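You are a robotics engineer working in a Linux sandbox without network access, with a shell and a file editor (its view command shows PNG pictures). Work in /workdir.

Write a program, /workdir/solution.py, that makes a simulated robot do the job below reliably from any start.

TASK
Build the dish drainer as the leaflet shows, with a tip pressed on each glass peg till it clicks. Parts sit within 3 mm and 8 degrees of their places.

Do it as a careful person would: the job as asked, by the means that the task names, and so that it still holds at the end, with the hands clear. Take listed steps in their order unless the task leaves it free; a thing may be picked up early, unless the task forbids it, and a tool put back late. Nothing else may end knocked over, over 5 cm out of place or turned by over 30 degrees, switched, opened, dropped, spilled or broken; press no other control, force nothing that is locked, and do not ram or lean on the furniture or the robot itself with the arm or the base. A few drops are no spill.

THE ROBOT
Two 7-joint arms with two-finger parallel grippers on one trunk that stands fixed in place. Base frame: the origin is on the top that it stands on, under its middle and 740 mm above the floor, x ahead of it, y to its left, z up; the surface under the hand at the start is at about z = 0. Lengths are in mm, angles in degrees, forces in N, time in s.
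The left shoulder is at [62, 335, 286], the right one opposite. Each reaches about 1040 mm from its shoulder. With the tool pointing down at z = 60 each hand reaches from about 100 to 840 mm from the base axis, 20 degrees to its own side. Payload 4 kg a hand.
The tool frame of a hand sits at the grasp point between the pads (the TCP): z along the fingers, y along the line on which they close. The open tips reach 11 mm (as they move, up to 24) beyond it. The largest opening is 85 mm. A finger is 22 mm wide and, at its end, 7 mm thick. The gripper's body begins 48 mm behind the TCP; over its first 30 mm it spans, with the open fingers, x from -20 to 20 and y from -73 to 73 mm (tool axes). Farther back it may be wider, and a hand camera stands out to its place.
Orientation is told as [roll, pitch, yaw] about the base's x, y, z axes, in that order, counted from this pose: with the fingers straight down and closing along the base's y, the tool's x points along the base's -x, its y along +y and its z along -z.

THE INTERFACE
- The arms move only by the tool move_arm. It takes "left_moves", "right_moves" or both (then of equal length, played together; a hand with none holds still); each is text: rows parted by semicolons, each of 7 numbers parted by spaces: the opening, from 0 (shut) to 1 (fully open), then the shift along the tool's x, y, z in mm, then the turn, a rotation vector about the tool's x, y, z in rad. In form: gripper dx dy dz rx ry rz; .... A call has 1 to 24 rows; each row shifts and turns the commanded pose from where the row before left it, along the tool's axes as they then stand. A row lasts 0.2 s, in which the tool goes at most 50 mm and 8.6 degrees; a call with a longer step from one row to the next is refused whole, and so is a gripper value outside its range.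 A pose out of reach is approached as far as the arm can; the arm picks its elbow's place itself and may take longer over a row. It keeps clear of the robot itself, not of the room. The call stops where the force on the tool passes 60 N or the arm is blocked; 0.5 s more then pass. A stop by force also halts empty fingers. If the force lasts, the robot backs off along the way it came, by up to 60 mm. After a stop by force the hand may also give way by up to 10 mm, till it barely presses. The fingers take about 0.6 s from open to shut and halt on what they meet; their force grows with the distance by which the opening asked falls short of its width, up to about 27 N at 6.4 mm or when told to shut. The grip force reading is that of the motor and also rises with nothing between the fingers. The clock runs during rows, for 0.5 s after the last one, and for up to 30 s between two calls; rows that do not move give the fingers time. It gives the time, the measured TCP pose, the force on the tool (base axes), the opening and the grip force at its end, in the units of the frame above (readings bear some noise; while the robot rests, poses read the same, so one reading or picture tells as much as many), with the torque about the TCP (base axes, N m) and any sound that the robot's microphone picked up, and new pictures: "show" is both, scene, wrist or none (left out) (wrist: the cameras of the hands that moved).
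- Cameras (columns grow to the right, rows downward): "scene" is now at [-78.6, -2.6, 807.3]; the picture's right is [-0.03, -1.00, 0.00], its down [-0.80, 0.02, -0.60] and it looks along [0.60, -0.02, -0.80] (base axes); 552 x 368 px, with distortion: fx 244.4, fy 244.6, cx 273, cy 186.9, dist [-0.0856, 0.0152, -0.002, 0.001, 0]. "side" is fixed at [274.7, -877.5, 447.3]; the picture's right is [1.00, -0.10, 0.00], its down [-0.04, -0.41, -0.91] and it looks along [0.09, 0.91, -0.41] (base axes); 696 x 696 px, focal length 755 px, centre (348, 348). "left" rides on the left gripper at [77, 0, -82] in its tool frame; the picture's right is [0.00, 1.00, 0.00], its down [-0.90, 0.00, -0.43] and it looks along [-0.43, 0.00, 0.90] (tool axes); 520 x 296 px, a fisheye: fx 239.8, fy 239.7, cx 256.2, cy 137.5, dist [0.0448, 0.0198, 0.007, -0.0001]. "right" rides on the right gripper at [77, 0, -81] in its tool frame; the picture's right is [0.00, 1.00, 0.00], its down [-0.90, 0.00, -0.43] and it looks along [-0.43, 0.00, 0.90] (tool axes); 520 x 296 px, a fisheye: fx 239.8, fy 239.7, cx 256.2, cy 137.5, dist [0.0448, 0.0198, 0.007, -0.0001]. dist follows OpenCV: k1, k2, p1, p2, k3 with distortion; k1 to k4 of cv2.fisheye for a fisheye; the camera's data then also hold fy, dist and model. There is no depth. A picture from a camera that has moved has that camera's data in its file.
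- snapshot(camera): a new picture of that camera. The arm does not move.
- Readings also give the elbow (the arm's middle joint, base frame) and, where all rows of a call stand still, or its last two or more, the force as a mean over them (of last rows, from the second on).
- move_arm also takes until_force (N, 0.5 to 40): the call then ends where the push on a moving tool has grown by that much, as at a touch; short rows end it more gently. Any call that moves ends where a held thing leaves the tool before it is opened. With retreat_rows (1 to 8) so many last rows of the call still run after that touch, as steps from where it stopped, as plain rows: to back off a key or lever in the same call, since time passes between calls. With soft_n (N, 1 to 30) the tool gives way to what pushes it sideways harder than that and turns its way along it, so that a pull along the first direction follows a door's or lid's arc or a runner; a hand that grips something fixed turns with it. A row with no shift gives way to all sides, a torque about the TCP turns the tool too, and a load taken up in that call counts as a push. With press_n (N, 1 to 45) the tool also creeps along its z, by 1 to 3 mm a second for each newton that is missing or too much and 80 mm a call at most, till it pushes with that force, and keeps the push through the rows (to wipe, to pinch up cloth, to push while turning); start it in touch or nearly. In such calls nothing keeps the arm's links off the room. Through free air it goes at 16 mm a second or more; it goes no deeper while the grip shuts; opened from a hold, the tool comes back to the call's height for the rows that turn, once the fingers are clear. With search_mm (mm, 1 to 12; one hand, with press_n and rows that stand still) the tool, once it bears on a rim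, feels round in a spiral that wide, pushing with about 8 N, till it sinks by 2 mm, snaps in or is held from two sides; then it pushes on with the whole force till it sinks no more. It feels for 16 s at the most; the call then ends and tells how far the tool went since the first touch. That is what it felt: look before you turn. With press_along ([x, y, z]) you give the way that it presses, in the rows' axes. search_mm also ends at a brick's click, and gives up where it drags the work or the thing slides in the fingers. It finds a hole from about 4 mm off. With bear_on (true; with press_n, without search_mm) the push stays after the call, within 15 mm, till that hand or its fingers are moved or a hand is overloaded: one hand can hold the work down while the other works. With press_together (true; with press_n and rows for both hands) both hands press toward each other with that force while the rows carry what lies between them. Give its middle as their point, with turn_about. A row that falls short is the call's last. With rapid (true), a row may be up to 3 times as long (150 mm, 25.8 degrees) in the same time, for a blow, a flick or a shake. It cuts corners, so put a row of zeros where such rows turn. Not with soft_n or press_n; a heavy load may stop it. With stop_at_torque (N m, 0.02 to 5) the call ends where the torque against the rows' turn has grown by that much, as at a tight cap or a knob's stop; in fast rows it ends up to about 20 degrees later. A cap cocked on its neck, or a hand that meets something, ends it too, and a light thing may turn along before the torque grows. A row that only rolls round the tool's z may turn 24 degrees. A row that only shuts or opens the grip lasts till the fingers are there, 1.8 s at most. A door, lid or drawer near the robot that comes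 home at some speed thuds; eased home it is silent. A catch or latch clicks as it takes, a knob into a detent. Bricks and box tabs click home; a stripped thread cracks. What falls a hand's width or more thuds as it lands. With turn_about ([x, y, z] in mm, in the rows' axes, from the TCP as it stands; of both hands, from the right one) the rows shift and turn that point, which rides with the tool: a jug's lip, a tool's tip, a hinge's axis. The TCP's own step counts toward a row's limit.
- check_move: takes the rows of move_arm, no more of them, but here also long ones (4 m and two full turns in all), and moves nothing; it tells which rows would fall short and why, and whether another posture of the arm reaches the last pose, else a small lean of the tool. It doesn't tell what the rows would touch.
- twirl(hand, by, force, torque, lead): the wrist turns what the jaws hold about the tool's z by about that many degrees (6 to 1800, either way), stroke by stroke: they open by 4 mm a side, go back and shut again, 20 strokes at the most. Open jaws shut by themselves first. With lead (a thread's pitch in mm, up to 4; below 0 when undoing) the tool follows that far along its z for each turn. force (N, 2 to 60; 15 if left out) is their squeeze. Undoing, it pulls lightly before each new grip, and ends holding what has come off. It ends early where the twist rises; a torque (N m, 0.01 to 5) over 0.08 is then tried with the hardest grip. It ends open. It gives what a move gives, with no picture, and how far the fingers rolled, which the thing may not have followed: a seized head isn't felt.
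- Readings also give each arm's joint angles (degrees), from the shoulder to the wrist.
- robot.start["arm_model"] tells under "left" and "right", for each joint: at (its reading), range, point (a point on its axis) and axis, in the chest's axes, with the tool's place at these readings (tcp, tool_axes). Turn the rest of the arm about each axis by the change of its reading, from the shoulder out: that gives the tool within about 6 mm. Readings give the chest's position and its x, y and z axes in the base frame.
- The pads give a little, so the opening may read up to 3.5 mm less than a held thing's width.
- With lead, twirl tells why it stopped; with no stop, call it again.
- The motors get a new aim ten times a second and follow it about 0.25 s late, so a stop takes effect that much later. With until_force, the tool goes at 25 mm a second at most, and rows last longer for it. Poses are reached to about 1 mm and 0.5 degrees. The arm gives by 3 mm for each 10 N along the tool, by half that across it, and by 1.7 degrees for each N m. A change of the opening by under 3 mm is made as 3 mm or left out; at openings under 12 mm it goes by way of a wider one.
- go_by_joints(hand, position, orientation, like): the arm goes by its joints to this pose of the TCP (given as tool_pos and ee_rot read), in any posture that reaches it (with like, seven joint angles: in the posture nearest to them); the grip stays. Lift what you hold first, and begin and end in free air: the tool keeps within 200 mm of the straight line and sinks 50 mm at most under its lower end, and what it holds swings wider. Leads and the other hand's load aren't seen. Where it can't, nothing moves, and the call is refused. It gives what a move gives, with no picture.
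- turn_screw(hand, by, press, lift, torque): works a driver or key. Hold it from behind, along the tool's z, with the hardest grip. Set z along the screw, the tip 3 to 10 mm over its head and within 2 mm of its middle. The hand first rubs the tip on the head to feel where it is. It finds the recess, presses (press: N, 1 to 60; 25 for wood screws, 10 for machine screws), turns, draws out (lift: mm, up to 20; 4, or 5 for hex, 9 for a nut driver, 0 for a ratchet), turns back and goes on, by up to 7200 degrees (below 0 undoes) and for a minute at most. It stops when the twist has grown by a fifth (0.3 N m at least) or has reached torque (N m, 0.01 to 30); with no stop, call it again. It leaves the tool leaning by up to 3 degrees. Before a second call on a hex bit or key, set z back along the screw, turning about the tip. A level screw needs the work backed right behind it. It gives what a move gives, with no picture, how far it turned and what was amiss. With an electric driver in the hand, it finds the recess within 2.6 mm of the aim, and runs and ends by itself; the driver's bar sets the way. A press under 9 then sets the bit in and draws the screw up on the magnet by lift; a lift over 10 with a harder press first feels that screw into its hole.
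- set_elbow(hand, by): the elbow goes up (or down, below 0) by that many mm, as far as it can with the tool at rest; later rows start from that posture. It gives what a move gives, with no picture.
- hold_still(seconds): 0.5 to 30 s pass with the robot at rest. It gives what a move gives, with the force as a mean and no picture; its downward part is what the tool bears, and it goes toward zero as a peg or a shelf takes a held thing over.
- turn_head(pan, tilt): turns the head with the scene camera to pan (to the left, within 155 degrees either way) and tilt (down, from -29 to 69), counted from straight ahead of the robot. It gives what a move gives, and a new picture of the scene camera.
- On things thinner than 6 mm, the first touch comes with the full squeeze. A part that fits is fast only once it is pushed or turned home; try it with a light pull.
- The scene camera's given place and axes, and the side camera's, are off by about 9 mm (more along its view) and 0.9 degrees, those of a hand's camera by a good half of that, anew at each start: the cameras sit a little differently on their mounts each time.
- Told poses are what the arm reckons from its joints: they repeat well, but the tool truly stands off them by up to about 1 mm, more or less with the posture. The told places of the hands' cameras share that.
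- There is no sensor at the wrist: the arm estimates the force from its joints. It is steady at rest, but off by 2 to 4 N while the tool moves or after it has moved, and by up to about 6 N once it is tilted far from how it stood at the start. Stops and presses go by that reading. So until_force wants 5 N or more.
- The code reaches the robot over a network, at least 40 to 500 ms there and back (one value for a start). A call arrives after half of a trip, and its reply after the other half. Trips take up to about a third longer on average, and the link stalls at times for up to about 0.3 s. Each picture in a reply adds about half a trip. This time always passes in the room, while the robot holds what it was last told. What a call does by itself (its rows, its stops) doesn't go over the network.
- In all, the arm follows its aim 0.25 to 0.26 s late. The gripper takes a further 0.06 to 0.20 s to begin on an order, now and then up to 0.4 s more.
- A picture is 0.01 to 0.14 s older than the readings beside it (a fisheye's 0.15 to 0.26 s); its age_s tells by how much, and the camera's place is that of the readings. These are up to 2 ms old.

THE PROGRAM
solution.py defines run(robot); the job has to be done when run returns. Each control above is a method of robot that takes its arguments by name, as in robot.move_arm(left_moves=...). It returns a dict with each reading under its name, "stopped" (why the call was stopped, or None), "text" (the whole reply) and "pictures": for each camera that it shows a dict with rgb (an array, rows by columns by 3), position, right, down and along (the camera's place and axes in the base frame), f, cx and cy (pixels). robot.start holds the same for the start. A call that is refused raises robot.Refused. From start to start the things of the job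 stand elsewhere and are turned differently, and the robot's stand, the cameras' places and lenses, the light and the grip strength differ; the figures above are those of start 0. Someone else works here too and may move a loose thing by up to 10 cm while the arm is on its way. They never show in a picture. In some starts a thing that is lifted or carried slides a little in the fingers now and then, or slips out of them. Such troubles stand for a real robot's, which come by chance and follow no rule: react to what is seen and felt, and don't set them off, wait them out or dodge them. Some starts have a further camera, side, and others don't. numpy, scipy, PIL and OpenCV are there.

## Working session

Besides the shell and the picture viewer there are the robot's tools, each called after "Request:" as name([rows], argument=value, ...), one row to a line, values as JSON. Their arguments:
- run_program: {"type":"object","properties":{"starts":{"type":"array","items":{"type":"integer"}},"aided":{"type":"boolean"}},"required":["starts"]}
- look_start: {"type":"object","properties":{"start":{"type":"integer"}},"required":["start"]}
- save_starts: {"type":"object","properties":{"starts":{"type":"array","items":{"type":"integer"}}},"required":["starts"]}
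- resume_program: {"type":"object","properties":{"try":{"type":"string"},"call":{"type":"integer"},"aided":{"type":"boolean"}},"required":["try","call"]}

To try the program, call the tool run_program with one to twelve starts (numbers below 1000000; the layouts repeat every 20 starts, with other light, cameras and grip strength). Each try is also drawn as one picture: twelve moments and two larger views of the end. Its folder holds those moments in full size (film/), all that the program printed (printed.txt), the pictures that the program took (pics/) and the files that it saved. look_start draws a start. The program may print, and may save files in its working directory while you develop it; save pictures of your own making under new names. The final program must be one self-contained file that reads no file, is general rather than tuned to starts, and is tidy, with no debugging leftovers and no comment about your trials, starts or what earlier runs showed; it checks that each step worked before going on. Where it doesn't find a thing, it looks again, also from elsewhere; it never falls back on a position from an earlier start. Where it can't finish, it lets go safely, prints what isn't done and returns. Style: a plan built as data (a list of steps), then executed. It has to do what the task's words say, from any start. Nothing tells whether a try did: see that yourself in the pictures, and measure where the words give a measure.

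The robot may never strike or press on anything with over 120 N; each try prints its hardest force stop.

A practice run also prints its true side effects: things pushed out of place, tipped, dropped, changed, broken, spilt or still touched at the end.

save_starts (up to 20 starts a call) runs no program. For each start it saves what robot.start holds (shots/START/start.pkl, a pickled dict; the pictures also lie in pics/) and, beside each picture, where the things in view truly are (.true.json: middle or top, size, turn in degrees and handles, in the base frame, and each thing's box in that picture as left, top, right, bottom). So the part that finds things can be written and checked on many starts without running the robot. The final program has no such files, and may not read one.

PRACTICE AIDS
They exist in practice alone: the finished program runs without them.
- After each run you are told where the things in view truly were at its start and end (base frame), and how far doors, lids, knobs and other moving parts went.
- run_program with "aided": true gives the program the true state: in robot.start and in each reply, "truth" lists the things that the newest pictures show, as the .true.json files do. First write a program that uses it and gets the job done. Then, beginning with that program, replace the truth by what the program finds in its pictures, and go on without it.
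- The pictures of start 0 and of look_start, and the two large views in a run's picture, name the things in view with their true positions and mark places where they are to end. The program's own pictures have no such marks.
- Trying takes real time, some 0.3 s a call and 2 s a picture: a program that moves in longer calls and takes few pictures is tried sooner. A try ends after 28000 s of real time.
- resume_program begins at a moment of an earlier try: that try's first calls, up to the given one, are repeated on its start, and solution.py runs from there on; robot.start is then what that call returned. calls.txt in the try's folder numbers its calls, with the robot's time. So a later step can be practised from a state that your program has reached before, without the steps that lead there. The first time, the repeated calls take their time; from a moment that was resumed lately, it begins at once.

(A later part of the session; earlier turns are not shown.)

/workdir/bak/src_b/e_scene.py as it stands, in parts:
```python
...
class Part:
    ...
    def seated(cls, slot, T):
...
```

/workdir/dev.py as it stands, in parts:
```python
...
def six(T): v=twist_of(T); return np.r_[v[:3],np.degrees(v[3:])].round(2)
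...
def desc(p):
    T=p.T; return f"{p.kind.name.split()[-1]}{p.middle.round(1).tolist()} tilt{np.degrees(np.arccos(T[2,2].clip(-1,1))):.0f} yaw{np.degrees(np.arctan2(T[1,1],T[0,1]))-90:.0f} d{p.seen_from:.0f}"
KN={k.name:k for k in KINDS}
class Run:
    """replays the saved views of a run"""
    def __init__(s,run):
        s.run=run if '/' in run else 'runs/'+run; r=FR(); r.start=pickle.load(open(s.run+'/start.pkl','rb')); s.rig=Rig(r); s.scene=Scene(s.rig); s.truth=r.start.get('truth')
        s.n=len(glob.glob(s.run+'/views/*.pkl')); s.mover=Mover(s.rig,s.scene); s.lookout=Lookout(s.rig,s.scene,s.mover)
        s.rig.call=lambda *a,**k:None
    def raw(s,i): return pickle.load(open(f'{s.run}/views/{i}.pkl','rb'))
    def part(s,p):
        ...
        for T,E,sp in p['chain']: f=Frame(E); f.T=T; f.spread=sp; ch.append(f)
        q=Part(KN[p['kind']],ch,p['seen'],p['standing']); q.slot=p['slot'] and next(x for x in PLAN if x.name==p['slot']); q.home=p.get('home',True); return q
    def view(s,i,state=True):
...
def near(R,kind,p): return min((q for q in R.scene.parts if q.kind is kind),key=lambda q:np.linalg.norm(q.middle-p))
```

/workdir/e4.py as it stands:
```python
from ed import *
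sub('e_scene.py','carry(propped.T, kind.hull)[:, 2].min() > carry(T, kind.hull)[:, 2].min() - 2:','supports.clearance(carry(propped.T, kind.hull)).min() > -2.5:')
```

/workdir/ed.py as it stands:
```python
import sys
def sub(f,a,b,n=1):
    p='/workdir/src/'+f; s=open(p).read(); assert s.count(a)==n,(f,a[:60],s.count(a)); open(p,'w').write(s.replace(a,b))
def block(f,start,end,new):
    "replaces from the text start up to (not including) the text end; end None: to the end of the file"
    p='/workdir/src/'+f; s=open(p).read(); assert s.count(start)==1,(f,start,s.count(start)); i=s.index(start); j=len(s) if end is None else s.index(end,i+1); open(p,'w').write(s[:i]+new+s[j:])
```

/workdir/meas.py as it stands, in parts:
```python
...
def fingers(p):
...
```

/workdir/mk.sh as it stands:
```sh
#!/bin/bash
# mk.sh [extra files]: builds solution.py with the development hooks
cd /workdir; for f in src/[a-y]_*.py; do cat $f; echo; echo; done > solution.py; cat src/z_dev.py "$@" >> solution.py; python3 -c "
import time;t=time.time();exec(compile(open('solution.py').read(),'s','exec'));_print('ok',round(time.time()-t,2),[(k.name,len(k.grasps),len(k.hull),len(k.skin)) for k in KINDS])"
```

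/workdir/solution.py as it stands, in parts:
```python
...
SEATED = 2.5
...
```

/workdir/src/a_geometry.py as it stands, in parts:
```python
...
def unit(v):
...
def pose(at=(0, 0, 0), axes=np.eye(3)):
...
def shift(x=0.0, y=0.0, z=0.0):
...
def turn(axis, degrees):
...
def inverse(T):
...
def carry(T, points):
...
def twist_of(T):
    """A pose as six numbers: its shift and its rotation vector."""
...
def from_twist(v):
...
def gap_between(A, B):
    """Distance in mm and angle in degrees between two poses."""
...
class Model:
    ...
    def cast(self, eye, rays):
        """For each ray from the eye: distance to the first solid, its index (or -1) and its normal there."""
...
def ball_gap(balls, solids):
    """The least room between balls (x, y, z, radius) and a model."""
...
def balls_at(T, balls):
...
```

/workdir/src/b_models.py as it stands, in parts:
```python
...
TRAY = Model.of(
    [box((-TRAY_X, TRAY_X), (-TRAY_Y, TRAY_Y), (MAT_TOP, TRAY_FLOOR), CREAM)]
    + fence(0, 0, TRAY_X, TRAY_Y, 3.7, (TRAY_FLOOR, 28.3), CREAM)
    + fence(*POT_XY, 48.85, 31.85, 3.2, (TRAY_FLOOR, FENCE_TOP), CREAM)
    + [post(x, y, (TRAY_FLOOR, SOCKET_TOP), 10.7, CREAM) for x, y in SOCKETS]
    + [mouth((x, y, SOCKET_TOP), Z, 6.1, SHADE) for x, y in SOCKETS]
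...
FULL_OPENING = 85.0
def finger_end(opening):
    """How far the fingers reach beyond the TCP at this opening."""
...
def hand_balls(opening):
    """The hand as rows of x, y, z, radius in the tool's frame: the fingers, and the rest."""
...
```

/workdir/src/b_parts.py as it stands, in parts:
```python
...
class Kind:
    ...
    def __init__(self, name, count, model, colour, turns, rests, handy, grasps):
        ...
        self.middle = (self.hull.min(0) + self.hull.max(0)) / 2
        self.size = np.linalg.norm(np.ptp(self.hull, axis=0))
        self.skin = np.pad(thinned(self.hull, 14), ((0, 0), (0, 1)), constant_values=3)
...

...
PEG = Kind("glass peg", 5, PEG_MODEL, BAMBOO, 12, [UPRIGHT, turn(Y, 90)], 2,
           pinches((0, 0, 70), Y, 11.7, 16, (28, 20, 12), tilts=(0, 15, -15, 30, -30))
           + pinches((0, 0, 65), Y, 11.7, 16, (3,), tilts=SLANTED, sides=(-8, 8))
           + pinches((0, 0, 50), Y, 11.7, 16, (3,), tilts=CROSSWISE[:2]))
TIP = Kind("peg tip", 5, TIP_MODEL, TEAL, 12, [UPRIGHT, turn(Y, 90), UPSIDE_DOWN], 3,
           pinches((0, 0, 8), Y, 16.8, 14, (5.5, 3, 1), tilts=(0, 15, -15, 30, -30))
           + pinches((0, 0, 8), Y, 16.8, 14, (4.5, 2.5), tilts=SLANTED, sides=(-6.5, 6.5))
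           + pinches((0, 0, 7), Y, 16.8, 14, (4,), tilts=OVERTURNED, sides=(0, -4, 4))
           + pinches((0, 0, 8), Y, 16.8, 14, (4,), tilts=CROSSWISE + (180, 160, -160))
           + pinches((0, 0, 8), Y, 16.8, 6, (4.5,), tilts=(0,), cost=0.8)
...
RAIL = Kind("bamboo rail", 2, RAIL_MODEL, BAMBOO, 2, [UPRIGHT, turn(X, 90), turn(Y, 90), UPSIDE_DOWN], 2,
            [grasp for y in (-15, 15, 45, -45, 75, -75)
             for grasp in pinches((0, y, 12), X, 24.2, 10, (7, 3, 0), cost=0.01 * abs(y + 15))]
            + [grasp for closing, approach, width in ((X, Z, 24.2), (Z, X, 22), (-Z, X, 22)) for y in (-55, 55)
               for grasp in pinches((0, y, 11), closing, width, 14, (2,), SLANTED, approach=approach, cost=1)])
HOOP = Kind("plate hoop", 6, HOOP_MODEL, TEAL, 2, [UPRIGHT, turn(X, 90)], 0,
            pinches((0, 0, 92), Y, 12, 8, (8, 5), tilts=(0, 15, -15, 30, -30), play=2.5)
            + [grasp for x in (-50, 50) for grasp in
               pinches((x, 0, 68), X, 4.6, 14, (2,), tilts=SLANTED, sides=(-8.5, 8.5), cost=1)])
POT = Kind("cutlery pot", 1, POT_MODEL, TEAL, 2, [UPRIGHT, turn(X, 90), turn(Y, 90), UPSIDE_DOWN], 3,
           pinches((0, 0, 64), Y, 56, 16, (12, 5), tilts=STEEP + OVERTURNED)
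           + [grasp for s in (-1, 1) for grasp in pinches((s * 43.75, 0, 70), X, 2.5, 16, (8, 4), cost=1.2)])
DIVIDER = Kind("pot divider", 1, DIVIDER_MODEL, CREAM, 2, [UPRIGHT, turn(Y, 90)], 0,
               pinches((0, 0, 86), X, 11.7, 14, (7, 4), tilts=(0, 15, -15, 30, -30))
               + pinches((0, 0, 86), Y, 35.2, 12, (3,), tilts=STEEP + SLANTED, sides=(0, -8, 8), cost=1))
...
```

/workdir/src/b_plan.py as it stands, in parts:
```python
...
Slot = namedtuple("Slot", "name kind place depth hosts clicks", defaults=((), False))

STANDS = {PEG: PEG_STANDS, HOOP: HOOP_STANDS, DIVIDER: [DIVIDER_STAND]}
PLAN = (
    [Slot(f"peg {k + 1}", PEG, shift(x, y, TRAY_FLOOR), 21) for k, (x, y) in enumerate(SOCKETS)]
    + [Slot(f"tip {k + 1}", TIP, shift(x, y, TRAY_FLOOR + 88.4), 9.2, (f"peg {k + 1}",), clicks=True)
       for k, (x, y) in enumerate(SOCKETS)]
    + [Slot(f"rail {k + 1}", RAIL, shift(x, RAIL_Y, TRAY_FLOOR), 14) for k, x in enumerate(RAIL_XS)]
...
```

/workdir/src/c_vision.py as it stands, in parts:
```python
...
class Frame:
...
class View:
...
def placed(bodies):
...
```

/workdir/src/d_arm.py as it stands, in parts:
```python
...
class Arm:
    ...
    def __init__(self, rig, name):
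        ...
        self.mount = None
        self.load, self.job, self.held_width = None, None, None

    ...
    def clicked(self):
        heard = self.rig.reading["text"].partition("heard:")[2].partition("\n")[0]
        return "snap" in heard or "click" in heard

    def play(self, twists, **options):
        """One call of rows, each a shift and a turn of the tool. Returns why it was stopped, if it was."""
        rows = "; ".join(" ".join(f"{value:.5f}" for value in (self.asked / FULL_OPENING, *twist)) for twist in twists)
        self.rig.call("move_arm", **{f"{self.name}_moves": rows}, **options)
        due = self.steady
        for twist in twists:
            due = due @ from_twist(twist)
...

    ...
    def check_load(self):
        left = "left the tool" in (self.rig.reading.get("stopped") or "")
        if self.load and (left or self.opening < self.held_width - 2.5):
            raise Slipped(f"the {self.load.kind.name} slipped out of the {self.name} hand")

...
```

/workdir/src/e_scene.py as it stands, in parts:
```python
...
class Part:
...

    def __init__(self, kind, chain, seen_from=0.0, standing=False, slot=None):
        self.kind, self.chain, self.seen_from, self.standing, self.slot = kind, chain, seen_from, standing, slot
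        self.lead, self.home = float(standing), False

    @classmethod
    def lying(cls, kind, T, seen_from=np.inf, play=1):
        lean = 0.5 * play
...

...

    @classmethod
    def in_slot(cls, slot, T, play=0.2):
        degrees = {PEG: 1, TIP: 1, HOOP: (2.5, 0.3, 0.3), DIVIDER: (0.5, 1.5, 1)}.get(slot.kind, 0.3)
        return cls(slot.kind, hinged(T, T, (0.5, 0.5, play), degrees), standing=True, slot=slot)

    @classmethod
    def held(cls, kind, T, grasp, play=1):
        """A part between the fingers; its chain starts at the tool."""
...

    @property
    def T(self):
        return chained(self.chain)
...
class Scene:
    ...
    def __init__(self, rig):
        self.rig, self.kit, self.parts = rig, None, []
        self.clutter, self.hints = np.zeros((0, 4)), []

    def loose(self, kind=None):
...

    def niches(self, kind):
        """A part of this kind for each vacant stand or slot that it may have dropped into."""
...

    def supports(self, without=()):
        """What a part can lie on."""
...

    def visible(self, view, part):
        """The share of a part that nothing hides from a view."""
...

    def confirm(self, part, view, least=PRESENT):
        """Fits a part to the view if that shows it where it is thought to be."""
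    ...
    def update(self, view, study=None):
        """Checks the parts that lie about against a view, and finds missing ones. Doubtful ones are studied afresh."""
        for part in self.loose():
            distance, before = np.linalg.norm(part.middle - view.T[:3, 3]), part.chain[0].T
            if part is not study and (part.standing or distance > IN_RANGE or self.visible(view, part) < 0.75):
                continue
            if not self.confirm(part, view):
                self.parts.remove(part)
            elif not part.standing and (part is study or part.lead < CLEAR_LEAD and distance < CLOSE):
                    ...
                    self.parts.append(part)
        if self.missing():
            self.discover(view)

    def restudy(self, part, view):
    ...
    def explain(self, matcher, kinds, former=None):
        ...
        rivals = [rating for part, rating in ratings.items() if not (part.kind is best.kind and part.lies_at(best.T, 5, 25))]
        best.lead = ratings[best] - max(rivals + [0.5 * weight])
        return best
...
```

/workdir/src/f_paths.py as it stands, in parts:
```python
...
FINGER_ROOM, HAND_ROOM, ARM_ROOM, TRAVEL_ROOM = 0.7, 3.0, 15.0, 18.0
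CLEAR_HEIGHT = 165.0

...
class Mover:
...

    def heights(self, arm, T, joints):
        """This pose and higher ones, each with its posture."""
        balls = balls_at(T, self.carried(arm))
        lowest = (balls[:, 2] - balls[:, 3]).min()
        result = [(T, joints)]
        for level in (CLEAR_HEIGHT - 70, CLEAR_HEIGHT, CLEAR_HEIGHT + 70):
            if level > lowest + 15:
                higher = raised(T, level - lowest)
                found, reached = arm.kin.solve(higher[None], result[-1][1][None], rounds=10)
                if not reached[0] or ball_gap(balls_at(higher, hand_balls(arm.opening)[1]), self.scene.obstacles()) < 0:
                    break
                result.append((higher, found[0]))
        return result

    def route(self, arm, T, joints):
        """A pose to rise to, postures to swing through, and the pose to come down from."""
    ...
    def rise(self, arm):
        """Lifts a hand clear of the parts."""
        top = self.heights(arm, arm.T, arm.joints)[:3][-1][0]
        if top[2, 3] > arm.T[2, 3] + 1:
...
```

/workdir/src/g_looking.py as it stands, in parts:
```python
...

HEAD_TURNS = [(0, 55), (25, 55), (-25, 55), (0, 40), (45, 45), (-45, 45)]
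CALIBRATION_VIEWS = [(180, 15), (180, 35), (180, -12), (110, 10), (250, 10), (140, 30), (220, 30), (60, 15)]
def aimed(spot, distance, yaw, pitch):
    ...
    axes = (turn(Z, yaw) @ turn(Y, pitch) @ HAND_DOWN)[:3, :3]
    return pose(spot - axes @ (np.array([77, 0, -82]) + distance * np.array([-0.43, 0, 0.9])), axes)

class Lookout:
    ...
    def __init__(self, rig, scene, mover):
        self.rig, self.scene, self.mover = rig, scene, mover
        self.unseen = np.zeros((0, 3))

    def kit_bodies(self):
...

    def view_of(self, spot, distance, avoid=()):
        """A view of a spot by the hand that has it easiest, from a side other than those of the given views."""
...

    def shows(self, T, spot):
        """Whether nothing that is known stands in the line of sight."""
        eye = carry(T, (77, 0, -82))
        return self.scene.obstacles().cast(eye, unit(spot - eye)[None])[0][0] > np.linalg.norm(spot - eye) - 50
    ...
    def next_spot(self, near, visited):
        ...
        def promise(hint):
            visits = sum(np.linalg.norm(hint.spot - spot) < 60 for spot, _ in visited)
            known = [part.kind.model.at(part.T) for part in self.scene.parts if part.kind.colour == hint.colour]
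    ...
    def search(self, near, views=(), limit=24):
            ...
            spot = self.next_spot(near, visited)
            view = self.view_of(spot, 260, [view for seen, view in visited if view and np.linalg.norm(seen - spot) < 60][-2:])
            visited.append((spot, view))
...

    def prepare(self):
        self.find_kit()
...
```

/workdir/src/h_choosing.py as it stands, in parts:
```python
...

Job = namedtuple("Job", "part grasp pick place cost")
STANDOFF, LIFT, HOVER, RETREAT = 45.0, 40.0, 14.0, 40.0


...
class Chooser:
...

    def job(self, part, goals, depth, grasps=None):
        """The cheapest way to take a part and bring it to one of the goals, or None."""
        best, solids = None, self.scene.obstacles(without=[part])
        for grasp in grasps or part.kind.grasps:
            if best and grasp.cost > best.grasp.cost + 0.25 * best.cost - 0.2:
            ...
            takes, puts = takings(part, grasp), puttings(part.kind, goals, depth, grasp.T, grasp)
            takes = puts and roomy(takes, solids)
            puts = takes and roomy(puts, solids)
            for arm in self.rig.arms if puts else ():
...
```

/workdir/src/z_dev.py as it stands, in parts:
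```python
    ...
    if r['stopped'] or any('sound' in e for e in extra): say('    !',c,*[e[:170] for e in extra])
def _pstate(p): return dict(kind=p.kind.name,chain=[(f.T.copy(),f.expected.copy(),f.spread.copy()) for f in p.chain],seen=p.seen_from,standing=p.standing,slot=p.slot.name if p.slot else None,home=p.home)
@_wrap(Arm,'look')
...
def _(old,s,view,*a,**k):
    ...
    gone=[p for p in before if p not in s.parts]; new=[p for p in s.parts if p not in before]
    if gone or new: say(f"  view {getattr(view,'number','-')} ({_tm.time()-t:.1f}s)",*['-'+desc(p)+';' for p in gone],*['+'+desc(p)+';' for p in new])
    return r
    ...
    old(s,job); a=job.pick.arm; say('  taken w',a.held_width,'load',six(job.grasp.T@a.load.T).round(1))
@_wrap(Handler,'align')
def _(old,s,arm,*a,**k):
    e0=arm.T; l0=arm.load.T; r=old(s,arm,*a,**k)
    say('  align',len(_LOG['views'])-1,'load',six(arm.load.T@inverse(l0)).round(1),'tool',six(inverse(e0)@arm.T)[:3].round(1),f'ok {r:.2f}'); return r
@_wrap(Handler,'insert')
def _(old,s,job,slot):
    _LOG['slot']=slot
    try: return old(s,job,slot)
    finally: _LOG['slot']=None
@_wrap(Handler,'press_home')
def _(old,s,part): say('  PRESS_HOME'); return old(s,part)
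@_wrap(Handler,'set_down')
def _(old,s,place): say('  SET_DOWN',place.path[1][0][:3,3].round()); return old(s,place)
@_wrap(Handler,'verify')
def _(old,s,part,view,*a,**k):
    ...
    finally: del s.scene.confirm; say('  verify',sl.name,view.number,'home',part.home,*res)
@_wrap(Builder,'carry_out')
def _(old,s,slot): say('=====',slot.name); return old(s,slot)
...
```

```bash
cd /workdir && cat > src/i_handling.py <<'EOF'
# ---------------------------------------------------------------- taking, fitting and releasing

TOUCH = 7
# Spots round its aim, across and along the fingers' closing line, at which a part is tried in turn.
PECKS = [(0, 0), (0, 0), (1.2, 0), (-1.2, 0), (0, 1.2), (0, -1.2), (2.4, 0), (-2.4, 0), (0, 0)]
# How a part may have slid in the fingers: mm downward, and mm by which its far end has swung.
SLIDES = [(0, 0), (5, 0), (10, 0), (0, 6), (0, -6), (0, 13), (0, -13)]


def beside(arm, goal, across, along):
    closing = unit(arm.T[:3, 1] * (1, 1, 0))
    return shift(*across * np.cross(closing, Z) + along * closing) @ goal


def poised(arm, goal, height):
    """The tool's pose that holds its load so high over a goal. A slight tilt is left as it is."""
    now = arm.aim @ arm.load.T
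    T = arm.load.kind.nearest(goal, now) @ shift(z=height)
    if gap_between(now, T)[1] < min(0.7, 55 / arm.load.kind.size):
        T[:3, :3] = now[:3, :3]
    return T @ inverse(arm.load.T)


def height_over(arm, goal):
    return carry(inverse(goal) @ arm.T, arm.load.T[:3, 3])[2]


def lower(arm, goal, height, step, force=TOUCH):
    """Lowers the load toward a height over its goal till it bears. Returns the height that it gets to."""
    arm.glide(poised(arm, goal, height), step=step, until_force=force)
    arm.check_load()
    return height_over(arm, goal)


def peck(arm, goal, depth, into):
    """Feels gently how far the load starts into a slot of this depth."""
    height = lower(arm, goal, depth + 3, 1.2)
    return depth - (height if height > depth + 4.5 else lower(arm, goal, depth - into, 1))


def lift(arm, goal, height):
    """Takes the load straight up to a height over its goal."""
    arm.glide(raised(arm.aim, max(height - height_over(arm, goal), 0) + slack(arm)), step=4)
    arm.check_load()


def slack(arm):
    """How far the arm has given under its push."""
    return 0.3 * max(arm.push - 2, 0)


def press(arm, seat, limit):
    """Pushes the tool down toward a pose till a click, in stages aimed anew, since the arm gives sideways."""
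    for _ in range(14):
        if arm.clicked or arm.push > limit or arm.T[2, 3] < seat[2, 3] - 5:
            return
        arm.glide(pose([*seat[:2, 3], arm.aim[2, 3] - 2], arm.aim[:3, :3]), step=1)
        arm.check_load()


class Handler:
    def __init__(self, rig, scene, mover):
        self.rig, self.scene, self.mover = rig, scene, mover

    def take(self, job):
        """Picks a part up, if a last look shows it as it was."""
        arm, kind, grasp, planned = job.pick.arm, job.part.kind, job.grasp, job.part.T
        self.mover.set_fingers(arm, grasp.opening)
        self.mover.go(job.pick)
        self.scene.update(arm.look(), job.part)
        part = next((part for part in self.scene.loose(kind) if part.lies_at(planned, 6, 12)), None)
        if part is None or self.scene.lost_near is not None and POT in self.scene.missing():
            raise Setback(f"things are not as they were last seen round the {kind.name}")
        T = kind.nearest(part.T, planned) @ inverse(planned) @ job.pick.path[1][0]
        stopped = arm.glide(backed(T, 14), until_force=9) or arm.glide(T, step=2, until_force=9)
        if not stopped:
            arm.grip(0)
        if stopped or not -4.5 < arm.opening - grasp.width < 2:
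            arm.grip(grasp.opening)
            arm.glide(backed(T, STANDOFF), step=10)
            self.scene.misses.append(T)
            part.lead = 0
            raise Setback(f"the fingers missed the {kind.name}")
        self.scene.parts.remove(part)
        arm.load = Part.held(kind, from_twist(twist_of(inverse(arm.T) @ T) * (1, 0, 1, 0, 1, 0)) @ inverse(grasp.T), grasp)
        arm.job, arm.held_width, arm.clicked = job._replace(part=part), arm.opening, False
        self.mover.expect(arm, arm.glide(raised(arm.aim, LIFT), step=8))

    def align(self, arm, hosts=()):
        """Sets right, by one picture, where the tool, its load and the parts that are to take the load are.
        Returns the share of the load's edges that the picture confirms."""
        view, load = arm.look(), arm.load
        arm.check_load()
        self.scene.locate(view, hosts)
        arm.adopt(view)

        def try_out(part, reaches):
            view.robot[-1] = Body(part.kind.model, view.chain[:1] + part.chain)
            return agreement(fit([self.scene.sight(view, view.robot[-1:])], part.chain[:1], reaches, 2.0), 1.2), part

        before = load.T
        best = try_out(load, (6, 3, 2))
        if best[0] < 0.55:
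            pinch, down = shift(z=finger_end(arm.opening) - 10), arm.T[2, :3] * (-1, 0, -1)
            slid = [shift(*mm * down) @ pinch @ turn(Y, 110 * swing / load.kind.size) @ inverse(pinch) @ before
                    for mm, swing in SLIDES]
            other = max((try_out(Part.held(load.kind, T, arm.job.grasp, 4), (8, 5, 3, 2)) for T in slid),
                        key=lambda tried: tried[0])
            best = other if other[0] > max(best[0] + 0.15, 0.55) else best
        arm.load = best[1]
        return best[0]

    def gauge(self, arm, slot):
        """Touches the load on the rim of its slot. That tells what a picture cannot: how far from the camera it is."""
        goal = self.scene.goal(slot)
        sunk = peck(arm, beside(arm, goal, 0, 3.5), slot.depth, 9)
        if sunk > 7.5:
            raise Setback(f"the {slot.kind.name} did not touch where it should")
        sight = arm.load.T[:3, 3] - arm.mount.T[:3, 3]
        arm.load = Part.held(slot.kind, shift(*sight * sunk / (arm.T[2, :3] @ sight)) @ arm.load.T, arm.job.grasp, 0.6)
        lift(arm, goal, slot.depth + 5)

    def bring_in(self, arm, slot):
        """Starts the load into its slot and, unless it is a push fit, lowers it to its seat. Returns that seat."""
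        hosts = [self.scene.fitted(name) for name in slot.hosts]
        self.align(arm, hosts)
        lower(arm, self.scene.goal(slot), slot.depth + 7, 2)
        for attempt, offset in enumerate(PECKS):
            self.align(arm, hosts)
            if attempt == (0 if slot.clicks else 1):
                self.gauge(arm, slot)
                self.align(arm, hosts)
            goal = beside(arm, self.scene.goal(slot), *offset)
            if peck(arm, goal, slot.depth, 6) > 2 and (slot.clicks or self.sink(arm, goal, hosts)):
                return goal
            lift(arm, goal, slot.depth + 5)
        raise Setback(f"the {slot.kind.name} does not go in")

    def sink(self, arm, goal, hosts):
        """Lowers a load that has entered its slot on to its seat."""
        for force in (9, 12):
            if lower(arm, goal, -6, 1.5, force) > SEATED - 1:
                self.align(arm, hosts)
            if height_over(arm, goal) < SEATED:
                return True
        return False

    def insert(self, place, slot):
        """Fits the part in hand into its slot and lets go. Returns the part."""
        arm = place.arm
        self.mover.go(place)
        goal = self.bring_in(arm, slot)
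        if slot.clicks:
            press(arm, poised(arm, goal, 0), 26)
            if not arm.clicked and (self.align(arm) < 0.5 or height_over(arm, goal) < -SEATED
                                    or not Part(slot.kind, [Frame(arm.T @ arm.load.T)]).lies_at(goal, slot.depth, 12)):
                raise Setback(f"the {slot.kind.name} has not taken")
        part = Part.in_slot(slot, self.scene.goal(slot) @ shift(z=0 if arm.clicked else max(height_over(arm, goal), 0)))
        part.fast = arm.clicked or not slot.clicks
        self.let_go(arm, part)
        return part

    def let_go(self, arm, part):
        """Takes the push off, opens and backs away from what is now this part of the scene."""
        arm.glide(raised(arm.aim, slack(arm)), step=2)
        self.scene.parts.append(part)
        arm.load = None
        arm.grip(arm.job.grasp.opening)
        self.mover.expect(arm, arm.glide(backed(arm.aim, RETREAT), step=12))

    def press_home(self, part):
        """Presses a tip that sits on its peg home with the ends of shut fingers. Returns the arm that did."""
        top = (0, 0, part.kind.hull[:, 2].max() + finger_end(0))
        poses = [pose(carry(self.scene.goal(part.slot), top), (turn(Z, yaw) @ HAND_DOWN)[:3, :3]) for yaw in range(0, 360, 30)]
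        options = roomy([Option([(raised(T, 35), 0), (T, 0)], 0) for T in poses], self.scene.obstacles(without=[part]), -1)
        reach = next(iter(self.mover.reaches(options)), None)
        if reach is None:
            raise Setback(f"no hand gets at {part.slot.name}")
        arm = reach.arm
        self.mover.set_fingers(arm, 0)
        self.mover.go(reach)
        view, arm.clicked = arm.look(), False
        self.scene.locate(view, [self.scene.fitted(name) for name in part.slot.hosts])
        arm.adopt(view)
        seat = pose(carry(self.scene.goal(part.slot), top), arm.aim[:3, :3])
        arm.glide(raised(seat, 14), seat, step=(4, 1), until_force=TOUCH)
        press(arm, seat, 28)
        part.fast = arm.clicked or arm.push > 24 and abs(arm.T[2, 3] - seat[2, 3]) < 1.5
        self.mover.expect(arm, arm.glide(raised(seat, RETREAT), step=12))
        return arm

    def set_down(self, place):
        """Sets the part in hand down at the end of a path and lets go."""
        arm, kind = place.arm, place.arm.load.kind
        goal = place.path[1][0] @ arm.load.T
        self.mover.go(place)
        self.align(arm)
        T = goal @ inverse(arm.load.T)
        arm.glide(raised(T, 8), raised(T, -10), step=(3, 1), until_force=6)
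        arm.check_load()
        self.let_go(arm, Part.lying(kind, goal))

    def put_back(self, place, stand):
        """Returns the part in hand to a vacant stand."""
        self.mover.go(place)
        self.bring_in(place.arm, Slot("stand", stand.kind, inverse(self.scene.kit.T) @ stand.T, STAND_DEPTH))
        self.let_go(place.arm, stand)

    def abandon(self, arm):
        """Lowers the part in hand on to whatever is under it and lets go."""
        arm.glide(raised(arm.aim, -400), step=3, until_force=TOUCH)
        part = Part.lying(arm.load.kind, arm.T @ arm.load.T)
        self.let_go(arm, part)
        self.scene.forget(part)
EOF
cat > e5.py <<'EOF'
from ed import *
# arm
block('d_arm.py','    @property\n    def clicked','    def play','')
sub('d_arm.py','''self.load, self.job, self.held_width = None, None, None''','''self.load, self.job, self.held_width, self.clicked = None, None, None, False''')
sub('d_arm.py','''        due = self.steady
''','''        heard = self.rig.reading["text"].partition("heard:")[2].partition("\\n")[0]
        self.clicked |= "snap" in heard or "click" in heard
        due = self.steady
''')
sub('b_plan.py','''STANDS = {''','''SEATED, STAND_DEPTH = 2.5, 19
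STANDS = {''')
# scene
sub('e_scene.py','self.lead, self.home = float(standing), False','self.lead, self.fast, self.home = float(standing), False, False')
block('e_scene.py','    def in_slot(cls','    @classmethod\n    def held','''    def in_slot(cls, slot, T, play=0.2):
        degrees = {PEG: 1, TIP: 1.5, HOOP: (2.5, 0.3, 0.3), DIVIDER: (0.5, 1.5, 1)}.get(slot.kind, 0.3)
        aside = 2 if slot.clicks else 0.5
        return cls(slot.kind, hinged(T, T, (aside, aside, play), np.multiply(degrees, max(play / 2, 1))), standing=True, slot=slot)

''')
sub('e_scene.py','''        self.clutter, self.hints = np.zeros((0, 4)), []
''','''        self.clutter, self.hints, self.misses, self.lost_near = np.zeros((0, 4)), [], [], None

    def forget(self, part):
        self.parts.remove(part)
        self.lost_near = part.middle
''')
block('e_scene.py','    def niches','    def supports','''    def vacant(self, parts):
        """Those of these parts in whose place none stands yet."""
        return [part for part in parts
                if not any(other.kind is part.kind and other.lies_at(part.T, 15, 30) for other in self.parts)]

    def niches(self, kind):
        """A part of this kind for each vacant stand or slot that it may have dropped into."""
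        return self.vacant(self.stocked([kind]) + [Part.in_slot(slot, self.goal(slot), 3) for slot in PLAN
                                                   if slot.kind is kind and all(map(self.fitted, slot.hosts))])

''')
block('e_scene.py','    def visible(self','    def confirm','''    def locate(self, view, hosts=()):
        """Sets right where a view was taken from, by the tray, and how these parts stand in it."""
        bodies = [Body(TRAY, [self.kit])] + [host.body for host in hosts]
        fit([self.sight(view, bodies)], view.chain[:1] + [host.chain[0] for host in hosts], (6, 3, 2), 2.0)

    def shown(self, view, part, points):
        """Which of these points of a part nothing else hides from a view."""
        eye = view.T[:3, 3]
        distance = placed(self.sight(view, [part.body]).others).cast(eye, unit(points - eye))[0]
        return view.inside(view.pixels(points), 1) & (distance > np.linalg.norm(points - eye, axis=1) - 4)

    def visible(self, view, part):
        return self.shown(view, part, carry(part.T, part.kind.hull)).mean()

    def check_pot(self, view):
        """Gives up the pot's place if a view, however far or partial, shows other colours there."""
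        for part in self.loose(POT):
            points = part.middle + 0.65 * (carry(part.T, POT.skin[:, :3]) - part.middle)
            red, green, _ = view.colours(view.pixels(points)).T
            if np.mean(self.shown(view, part, points) & (green + 3 < 1.05 * red)) > 0.22:
                self.forget(part)

    def misfit(self, part, views):
        """How far, in mm and degrees, the views show a part to be from its seat; None if they do not show it."""
        goal = self.goal(part.slot)
        for start in (part.T, goal @ shift(z=part.slot.depth / 2), goal @ shift(z=part.slot.depth)):
            trial = Part.in_slot(part.slot, start, 4)
            trial.chain[-1] = part.chain[-1]
            if agreement(self.refine(trial, views), 1.2) > PRESENT:
                part.chain[0] = trial.chain[0]
                off = twist_of(inverse(goal) @ part.kind.nearest(part.T, goal))
                return carry(from_twist(off), part.kind.foot)[:, 2].max(), np.degrees(np.hypot(*off[3:5]))
        return None

''')
sub('e_scene.py','''        for part in self.loose():
            distance, before''','''        self.check_pot(view)
        for part in self.loose():
            distance, before''')
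sub('e_scene.py','''            if not self.confirm(part, view):
                self.parts.remove(part)''','''            if not self.confirm(part, view):
                self.forget(part)''')
sub('e_scene.py','''        if self.missing():
            self.discover(view)
''','''        if self.missing():
            self.discover(view)
''')
sub('b_parts.py','''        self.size = np''','''        self.foot = self.hull[self.hull[:, 2] < 1]
        self.size = np''')
# lookout
sub('g_looking.py','''        self.unseen = np.zeros((0, 3))
''','''        self.unseen, self.visits = np.zeros((0, 3)), []
''')
block('g_looking.py','    def view_of','    def shows','''    def view_of(self, spot, distance):
        """A view of a spot by the hand that has it easiest, from a side from which it was not seen lately."""
        sides = [unit(eye - spot) for seen, eye in self.visits if np.linalg.norm(seen - spot) < 50][-3:]
        options = []
        for yaw, pitch, more in itertools.product(range(0, 360, 45), (18, -5, 40, -20), (0, 70)):
            T = aimed(spot, distance + more, yaw, pitch)
            stale = sum(max(0, 1 - np.linalg.norm(unit(carry(T, CAMERA_AT) - spot) - side) / 0.6) for side in sides)
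            if self.shows(T, spot):
                options.append(Option([(T, FULL_OPENING)], 0.01 * abs(pitch - 18) + more / 100 + 3 * stale))
        for reach in self.mover.reaches(roomy(options, self.scene.obstacles(), TRAVEL_ROOM)):
            self.visits.append((spot, carry(reach.path[0][0], CAMERA_AT)))
            try:
                self.mover.set_fingers(reach.arm, FULL_OPENING)
                self.mover.go(reach)
            except Setback:
                continue
            return reach.arm.look()
        return None

''')
sub('g_looking.py','eye = carry(T, (77, 0, -82))','eye = carry(T, CAMERA_AT)')
sub('g_looking.py','(np.array([77, 0, -82]) + distance * np.array([-0.43, 0, 0.9]))','(CAMERA_AT + distance * CAMERA_LOOKS)')
sub('g_looking.py','''HEAD_TURNS =''','''CAMERA_AT, CAMERA_LOOKS = np.array([77, 0, -82]), np.array([-0.43, 0, 0.9])
HEAD_TURNS =''')
sub('g_looking.py','for spot, _ in visited)','for spot in visited)')
block('g_looking.py','            view = self.view_of(spot, 260,','    def prepare','''            view = self.view_of(spot, 260)
            visited.append(spot)
            if view:
                self.take_in(view)
        self.scene.hints, self.scene.lost_near = [], None

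    def inspect(self, part):
        """Close looks at a part, from other sides while it is not clear how it lies."""
        spot = part.middle
        for _ in range(3):
            view = self.view_of(spot, 190)
            if view:
                self.scene.update(view, part)
            part = next((other for other in self.scene.loose(part.kind)
                         if np.linalg.norm(other.middle - spot) < 0.4 * part.kind.size), None)
            if part is None or part.lead >= CLEAR_LEAD:
                break
        if part:
            part.lead = max(part.lead, 0)
            part.inspected = True

    def glance(self):
        """Checks from the head that the pot, which a hand could knock over, has not been moved."""
        for part in self.scene.loose(POT):
            middle = (part.middle + self.scene.kit.T[:3, 3]) / 2
            view = self.rig.head_view(round(np.degrees(np.arctan2(middle[1], middle[0] + 150))), 58)
            if agreement(fit([self.scene.sight(view, self.kit_bodies())], view.chain, (8, 4, 2), 2.0)) > 0.45:
                self.scene.check_pot(view)

    def verify(self, part, views):
        """Marks a fitted part as home if it is seen seated. A doubt is settled by views from other sides."""
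        views, slot, part.home = list(views), part.slot, False
        self.visits += [(part.middle, view.T[:3, 3]) for view in views]
        for more in (True, True, False):
            off = self.scene.misfit(part, views)
            if off and off[0] < SEATED and off[1] < 6:
                part.chain[0], part.home = Part.in_slot(slot, self.scene.goal(slot)).chain[0], part.fast
                self.scene.refine(part, views)
                return
            view = more and self.view_of(carry(part.T, (0, 0, part.kind.hull[:, 2].max() - 10)), 180)
            if view:
                self.scene.locate(view)
                views.append(view)
        if off is None:
            self.scene.forget(part)
        elif not slot.clicks:
            part.slot = None
        raise Setback(f"the {slot.kind.name} is not seen seated")

    def overview(self):
        """Views of the whole drainer from a few sides."""
        views = [view for view in (self.view_of(carry(self.scene.kit.T, (0, 0, 70)), 260) for _ in range(3)) if view]
        for view in views:
            self.scene.locate(view)
        return views

''')
sub('e_scene.py','self.lead, self.fast, self.home = float(standing), False, False','self.lead, self.inspected, self.fast, self.home = float(standing), False, False, False')
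sub('i_handling.py','            part.lead = 0\n','            part.lead, part.inspected = 0, False\n')
sub('e_scene.py','''        best.lead = ratings''','''        best.inspected = bool(former) and former.inspected
        best.lead = ratings''')
# chooser
sub('h_choosing.py','''            takes = puts and roomy(takes, solids)
''','''            takes = puts and roomy([take for take in takes if not self.missed(take.path[1][0])], solids)
''')
sub('h_choosing.py','''    def job(self''','''    def missed(self, T):
        """Whether a grasp like this one has failed lately."""
        return any(np.linalg.norm(T[:3, 3] - miss[:3, 3]) < 8 and T[:3, 2] @ miss[:3, 2] > 0.98
                   and abs(T[:3, 1] @ miss[:3, 1]) > 0.93 for miss in self.scene.misses[-3:])

    def job(self''')
sub('h_choosing.py','''def job(self, part, goals, depth, grasps=None):''','''def job(self, part, goals, depth, slant=180):''')
sub('h_choosing.py','''        """The cheapest way to take a part and bring it to one of the goals, or None."""''','''        """The cheapest way to take a part, at no more than this slant to its axis, and bring it to one of the goals."""''')
sub('h_choosing.py','''for grasp in grasps or part.kind.grasps:''','''for grasp in (grasp for grasp in part.kind.grasps if -grasp.T[2, 2] >= np.cos(np.radians(slant))):''')
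# paths
block('f_paths.py','    def heights','    def route','''    def heights(self, arm, T, joints):
        """This pose and higher ones, each with its posture; of those only the high ones, if there are any."""
        balls = balls_at(T, self.carried(arm))
        lowest = (balls[:, 2] - balls[:, 3]).min()
        result = [(T, joints)]
        for level in TRAVEL_HEIGHTS:
            if level > lowest + 10:
                higher = raised(T, level - lowest)
                found, reached = arm.kin.solve(higher[None], result[-1][1][None], rounds=10)
                if not reached[0] or ball_gap(balls_at(higher, hand_balls(arm.opening)[1]), self.scene.obstacles()) < 0:
                    break
                result.append((higher, found[0]))
        return result[1:] if len(result) > 1 and lowest < TRAVEL_HEIGHTS[0] - 10 else result

''')
sub('f_paths.py','CLEAR_HEIGHT = 165.0','TRAVEL_HEIGHTS = (120.0, 165.0, 235.0)')
sub('f_paths.py','top = self.heights(arm, arm.T, arm.joints)[:3][-1][0]','top = self.heights(arm, arm.T, arm.joints)[:2][-1][0]')
EOF
python3 e5.py && cat > src/j_job.py <<'EOF'
# ---------------------------------------------------------------- carrying out the plan


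class Builder:
    def __init__(self, robot):
        self.rig = Rig(robot)
        self.scene = Scene(self.rig)
        self.mover = Mover(self.rig, self.scene)
        self.lookout, self.chooser, self.handler = (
            helper(self.rig, self.scene, self.mover) for helper in (Lookout, Chooser, Handler))

    def done(self, slot):
        part = self.scene.fitted(slot.name)
        return part is not None and part.home

    def undone(self):
        return [slot for slot in PLAN if not self.done(slot)]

    def carry_out(self, slot):
        """Works on one step till it is done or has failed too often."""
        setbacks = 0
        for _ in range(40):
            if self.done(slot) or setbacks > 7 or not all(map(self.scene.fitted, slot.hosts)):
                return
            try:
                self.clear_hands()
                if not self.advance(slot):
                    return
            except Setback as setback:
                setbacks += 1
                print(f"{slot.name}: {setback}")

    def advance(self, slot):
        """Does the next thing that a step needs. False if there is nothing left to try."""
        scene, fitted = self.scene, self.scene.fitted(slot.name)
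        if fitted:
            self.secure(fitted)
            return True
        goal = scene.goal(slot)
        self.lookout.glance()
        if scene.missing() and (scene.lost_near is not None or not scene.loose(slot.kind)):
            self.lookout.search(goal[:3, 3] if scene.lost_near is None else scene.lost_near)
            return bool(scene.loose(slot.kind) or scene.fitted(slot.name))
        scene.lost_near = None
        parts = sorted(scene.loose(slot.kind), key=lambda part: np.linalg.norm(part.middle - goal[:3, 3]))
        for part in parts:
            if part.lead < CLEAR_LEAD and not part.inspected:
                self.lookout.inspect(part)
                return True
            job = self.chooser.job(part, [goal], slot.depth, PUSH_SLANT if slot.clicks else 180)
            if job:
                self.handler.take(job)
                self.check(self.handler.insert(job.place, slot), job.place.arm)
                return True
        for job in filter(None, map(self.chooser.staging, parts)):
            self.handler.take(job)
            self.handler.set_down(job.place)
            return True
        scene.misses = []
        for part in parts:
            part.lead, part.inspected = 0, False
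        raise Setback(f"no hand gets at a {slot.kind.name}")

    def secure(self, part):
        """Sees to a part that is in its slot but not known to be home."""
        if part.slot.clicks:
            self.check(part, self.handler.press_home(part))
        else:
            part.fast = True
            self.lookout.verify(part, [])

    def check(self, part, arm):
        view = arm.look()
        self.scene.locate(view)
        self.lookout.verify(part, [view])

    def review(self):
        """Looks whether all that was fitted still sits in its place."""
        try:
            self.clear_hands()
            views = self.lookout.overview()
            for part in [part for part in self.scene.parts if part.home]:
                self.lookout.verify(part, views)
        except Setback as setback:
            print(setback)

    def clear_hands(self):
        """Puts down what a hand still holds after a setback, or notes where it was lost."""
        for arm in self.rig.arms:
            try:
                arm.check_load()
                if arm.load:
                    self.put_away(arm)
            except Slipped:
                self.scene.lost_near, arm.load = arm.T[:3, 3] * (1, 1, 0.2), None

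    def put_away(self, arm):
        kind, picked = arm.load.kind, arm.job.part
        for stand in self.scene.vacant(self.scene.stocked([kind]))[-1:]:
            place = self.chooser.putting(arm, [stand.T], STAND_DEPTH)
            if place and not arm.job.returned:
                arm.job = arm.job._replace(returned=True)
                return self.handler.put_back(place, stand)
        goals = [goal for rest in kind.handy or kind.rests for goal in self.chooser.free_places(picked, rest)]
        place = self.chooser.putting(arm, goals + [picked.T] * (not picked.standing), 10)
        return self.handler.set_down(place) if place else self.handler.abandon(arm)

    def finish(self):
        """Empties the hands and takes them clear."""
        for action in [self.clear_hands] * 3 + [lambda arm=arm: self.mover.park(arm) for arm in self.rig.arms]:
            try:
                action()
            except Setback as setback:
                print(setback)


def run(robot):
    builder = Builder(robot)
    try:
        builder.lookout.prepare()
        for _ in range(3):
            for slot in builder.undone():
                builder.carry_out(slot)
            builder.review()
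            if not builder.undone():
                break
    except Setback as setback:
        print(setback)
    builder.finish()
    undone = [slot.name for slot in builder.undone()]
    print("Not done: " + ", ".join(undone) if undone else "The dish drainer is built.")
EOF
cat > e6.py <<'EOF'
from ed import *
sub('h_choosing.py','Job = namedtuple("Job", "part grasp pick place cost")','Job = namedtuple("Job", "part grasp pick place cost returned", defaults=(False,))')
sub('h_choosing.py','STANDOFF, LIFT, HOVER, RETREAT = 45.0, 40.0, 14.0, 40.0','STANDOFF, LIFT, HOVER, RETREAT = 45.0, 40.0, 14.0, 40.0\nPUSH_SLANT = 32')
EOF
python3 e6.py; grep -n "nearest(" src/*.py | grep -v "kind.nearest"
```

```text
src/b_parts.py:47:    def nearest(self, T, like):
```

```bash
cd /workdir && cat > e7.py <<'EOF'
from ed import *
sub('g_looking.py','off = self.scene.misfit(part, views)','off = views and self.scene.misfit(part, views)')
sub('g_looking.py','if off is None:','if not off:')
sub('i_handling.py','''        if part is None or self.scene.lost_near is not None and POT in self.scene.missing():
''','''        if part is None or self.scene.lost_near is not None and np.linalg.norm(self.scene.lost_near - part.middle) < 150:
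            self.scene.misses.append(job.pick.path[1][0])
''')
sub('d_arm.py','self.opening < self.held_width - 2.5','self.opening < max(self.held_width - 2.5, self.held_width / 2)')
sub('h_choosing.py','''def job(self, part, goals, depth, slant=180):''','''def job(self, part, goals, depth, steep=False):''')
sub('h_choosing.py','''take a part, at no more than this slant to its axis, and bring it to one of the goals."""''','''take a part, if need be from nearly over its top, and bring it to one of the goals."""''')
sub('h_choosing.py','if -grasp.T[2, 2] >= np.cos(np.radians(slant)))','if not steep or grasp.T[2, 2] < -0.85)')
sub('h_choosing.py','\nPUSH_SLANT = 32','')
sub('j_job.py','PUSH_SLANT if slot.clicks else 180','steep=slot.clicks')
block('z_dev.py',"@_wrap(Handler,'align')","@_wrap(Handler,'insert')",'''@_wrap(Handler,'align')
def _(old,s,arm,*a,**k):
    e0=arm.T; l0=arm.load.T; r=old(s,arm,*a,**k); L=arm.load; m=carry(arm.T@L.T,L.kind.middle)
    tr=[np.array(t['centre'])-m for t in s.rig.reading.get('truth') or [] if t['name']==L.kind.name]; tr=[d for d in tr if np.linalg.norm(d)<25]
    say('  align',len(_LOG['views'])-1,'load',six(arm.load.T@inverse(l0)).round(1),'tool',six(inverse(e0)@arm.T)[:3].round(1),f'ok {r:.2f}',*[f'TRUE{(d@arm.T[:3,:3]).round(1)}' for d in tr]); return r
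@_wrap(Handler,'gauge')
def _(old,s,arm,slot):
    l0=arm.load.T; old(s,arm,slot); say('  gauge',six(arm.load.T@inverse(l0))[:3].round(1))
@_wrap(Scene,'forget')
def _(old,s,part): say('  FORGET',desc(part)); return old(s,part)
@_wrap(Rig,'head_view')
def _(old,s,*a):
    v=old(s,*a); _os.makedirs('views',exist_ok=True); _pk.dump(dict(pic=s.reading['pictures']['scene'],reading={k:x for k,x in s.reading.items() if k!='pictures'}),open(f"views/head{_LOG['n']}.pk",'wb')); return v
''')
block('z_dev.py',"@_wrap(Handler,'verify')","@_wrap(Builder,'carry_out')",'''@_wrap(Scene,'misfit')
def _(old,s,part,views):
    r=old(s,part,views); say('  misfit',part.slot.name,[v.number for v in views],r and np.round(r,1),r and round(agreement(s.refine(part,views,(2,)),1.2),2)); return r
@_wrap(Builder,'review')
def _(old,s): say('===== REVIEW'); return old(s)
class _TimeUp(BaseException): pass
@_wrap(Builder,'advance')
def _(old,s,slot):
    if s.rig.reading['time']>_LOG.get('limit',2200): raise _TimeUp()
    return old(s,slot)
_START=int(_os.getcwd().split('start')[-1]) if 'start' in _os.getcwd() else -1
_run=run
def run(robot):
    try: _run(robot)
    except _TimeUp: print('TIME UP')
    except Exception:
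        import traceback; say(traceback.format_exc()); raise
''')
sub('z_dev.py',' d{p.seen_from:.0f}"',' d{p.seen_from:.0f} L{p.lead:.2f}"')
sub('z_dev.py','home=p.home)','home=p.home,lead=p.lead,inspected=p.inspected,fast=p.fast)')
sub('z_dev.py',"if gone or new: say(","if gone or new or a: say(")
EOF
python3 e7.py; sed -i "s/q.home=p.get('home',True); return q/q.home=p.get('home',True); q.lead=p.get('lead',q.lead); q.inspected=p.get('inspected',False); q.fast=p.get('fast',True); return q/" dev.py exp/res.py; sed -i "s/ d{p.seen_from:.0f}\"/ d{p.seen_from:.0f} L{p.lead:.2f}\"/; s#glob.glob(s.run+'/views/\*.pkl')#glob.glob(s.run+'/views/*.pkl')#" dev.py
cat > exp/part1.py <<'EOF'
_LOG['limit']=780
_ALL=list(PLAN)
_A=[s for s in _ALL if s.kind not in (PEG,TIP)]; _B=[s for s in _ALL if s.kind in (PEG,TIP)]
Builder.undone=lambda self:[s for s in (_A if _START in (21,22,25,28,27) else _B) if not self.done(s)]
EOF
./mk.sh exp/part1.py; ls /workdir/*.py | head -50 | tr '\n' ' '; cat t14.py | head -40
```

```text
ok 2.02 [('glass peg', 25, 120, 8), ('peg tip', 55, 68, 10), ('bamboo rail', 135, 304, 88), ('plate hoop', 26, 360, 40), ('cutlery pot', 42, 1404, 70), ('pot divider', 43, 156, 23)]
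/workdir/ba.py /workdir/crop.py /workdir/dev.py /workdir/e1.py /workdir/e2.py /workdir/e3.py /workdir/e4.py /workdir/e5.py /workdir/e6.py /workdir/e7.py /workdir/ed.py /workdir/m1.py /workdir/m2.py /workdir/m3.py /workdir/m4.py /workdir/meas.py /workdir/mont.py /workdir/orth.py /workdir/pg.py /workdir/rp.py /workdir/show.py /workdir/solution.py /workdir/sv.py /workdir/t1.py /workdir/t10.py /workdir/t11.py /workdir/t12.py /workdir/t13.py /workdir/t14.py /workdir/t2.py /workdir/t20.py /workdir/t21.py /workdir/t22.py /workdir/t23.py /workdir/t24.py /workdir/t25.py /workdir/t26.py /workdir/t27.py /workdir/t3.py /workdir/t4.py /workdir/t5.py /workdir/t6.py /workdir/t7.py /workdir/t8.py /workdir/t9.py /workdir/tipset.py /workdir/tr.py /workdir/zv.py from dev import *
R=Run('010_start25'); ims=[]
for i in (85,86,87,92,100):
    v=R.view(i)
    if i in(86,87):
        R.view(86); l=R.arm.load; v=R.view(i); v.robot[-1]=Body(POT.model,v.chain[:1]+l.chain); T0=l.T
        g=fit([R.scene.sight(v,v.robot[-1:])],l.chain[:1],(6,3,2),2.0); print(i,six(l.T@inverse(T0)),agreement(g,1.2),(R.arm.T@l.T@shift(z=39))[:3,3])
    else:
        p=near(R,POT,(358,-200,50)); g=R.scene.refine(p,[v]); print(i,desc(p),agreement(g,1.2))
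    im=draw(g,3); ims.append(around(v,im,v.T[:3,3]+v.T[:3,2]*150,3,(100,110)))
montage(ims,3)
```

```bash
cd /workdir && rm -f e[1-7].py m[1-4].py t[1-9].py t1[0-4].py; python3 -m pyflakes --version 2>&1 | head -1; cat > t28.py <<'EOF'
from dev import *
R=Run('010_start25'); sc=R.scene
# verification on views after release, and the pot's check in all views
n=0
for i in range(8,100):
    d=R.raw(i)
    if d['pic'] is None: continue
    v=R.view(i); pots=sc.loose(POT); sc.check_pot(v)
    if pots and not sc.loose(POT): print(i,'pot given up')
    last=sc.parts[-1]
    if last.slot and not last.home and not d['load'] and n<14:
        n+=1; sc.locate(v); t=time.time(); print(i,last.slot.name,np.round(sc.misfit(last,[v]) or -9,1),f'{time.time()-t:.1f}s',end='; ')
print()
R=Run('010_start21'); sc=R.scene; gone=[]
for i in range(8,88):
    if R.raw(i)['pic'] is None: continue
    v=R.view(i); pots=sc.loose(POT); sc.check_pot(v)
    if pots and not sc.loose(POT): gone.append(i)
print('pot given up',gone)
v=R.view(86); p=near(R,RAIL,(157,155,17)); p.lead=.3; t=time.time(); sc.update(v,p); print([desc(q) for q in sc.loose(RAIL)],time.time()-t)
v=R.view(85); p=near(R,RAIL,(157,155,17)); print(desc(p)); t=time.time(); sc.update(v,p); print([desc(q) for q in sc.loose(RAIL)],time.time()-t)
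R=Run('010_start25'); sc=R.scene
for i in (83,84):
    v=R.view(i); p=sc.loose(RAIL)[0]; print(desc(p),end=' -> '); sc.update(v,p); print([desc(q) for q in sc.loose(RAIL)])
v=R.view(86); H=Handler(R.rig,sc,R.mover); a=R.arm; a.play=lambda *a,**k:None; print(H.align(a),height_over(a,sc.goal(PLAN[-2])),six(poised(a,beside(a,sc.goal(PLAN[-2]),1,2),20)))
R.lookout.mover.go=lambda r:print('go',r.arm.name,six(r.path[0][0]),round(r.cost,2)); a.load=None; R.mover.set_fingers=lambda *a:0
for b in R.rig.arms: b.look=lambda:None
t=time.time()
for k in range(3): R.lookout.view_of(np.array([300,0,30.]),190)
print(time.time()-t)
EOF
export OMP_NUM_THREADS=1 OPENBLAS_NUM_THREADS=1; python3 t28.py
```

```text
python3.13: No module named pyflakes
14 peg 1 [-0.   0.1] 0.1s; 18 peg 2 [-0.3  0.9] 0.1s; 23 peg 3 [-0.9  1.2] 0.1s; 27 peg 4 [-0.7  0.7] 0.0s; 31 peg 5 [0.7 0.1] 0.1s; 36 tip 1 [-1.3  0.8] 0.0s; 44 tip 2 [3.8 3.7] 0.0s; 45 tip 2 [4.  3.4] 0.0s; 46 tip 2 [-0.1  1.7] 0.0s; 50 tip 3 [-0.4  0.2] 0.0s; 82 rail 1 [3.  0.7] 0.1s; 92 pot [0.2 0.5] 1.4s; 
pot given up [46, 47, 56, 65, 66, 67]
['rail[157.7, 155.5, 17.6] tilt6 yaw31 d172 L0.18'] 1.746258020401001
rail[154.9, 171.6, 29.6] tilt171 yaw30 d341 L0.00
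['rail[157.2, 156.0, 17.6] tilt5 yaw31 d221 L0.27'] 1.6330981254577637
rail[140.2, 184.8, 17.7] tilt3 yaw76 d286 L0.00 -> ['rail[139.7, 184.6, 17.2] tilt4 yaw76 d201 L0.21']
rail[139.7, 184.6, 17.2] tilt4 yaw76 d201 L0.00 -> ['rail[140.4, 184.7, 17.4] tilt4 yaw76 d166 L0.37']
0.8054635761589404 27.156676548316412 [ 355.21 -153.7   112.72 -179.68    0.16    0.26]
go right [ 283.71  -16.29  116.1  -158.27  -65.56  -25.07] 0.25
go right [ 334.86   -0.    112.03 -177.27    0.     31.26] 0.55
go right [300.    34.86 112.03 116.4  116.4  -20.53] 0.61
1.0523254871368408
```

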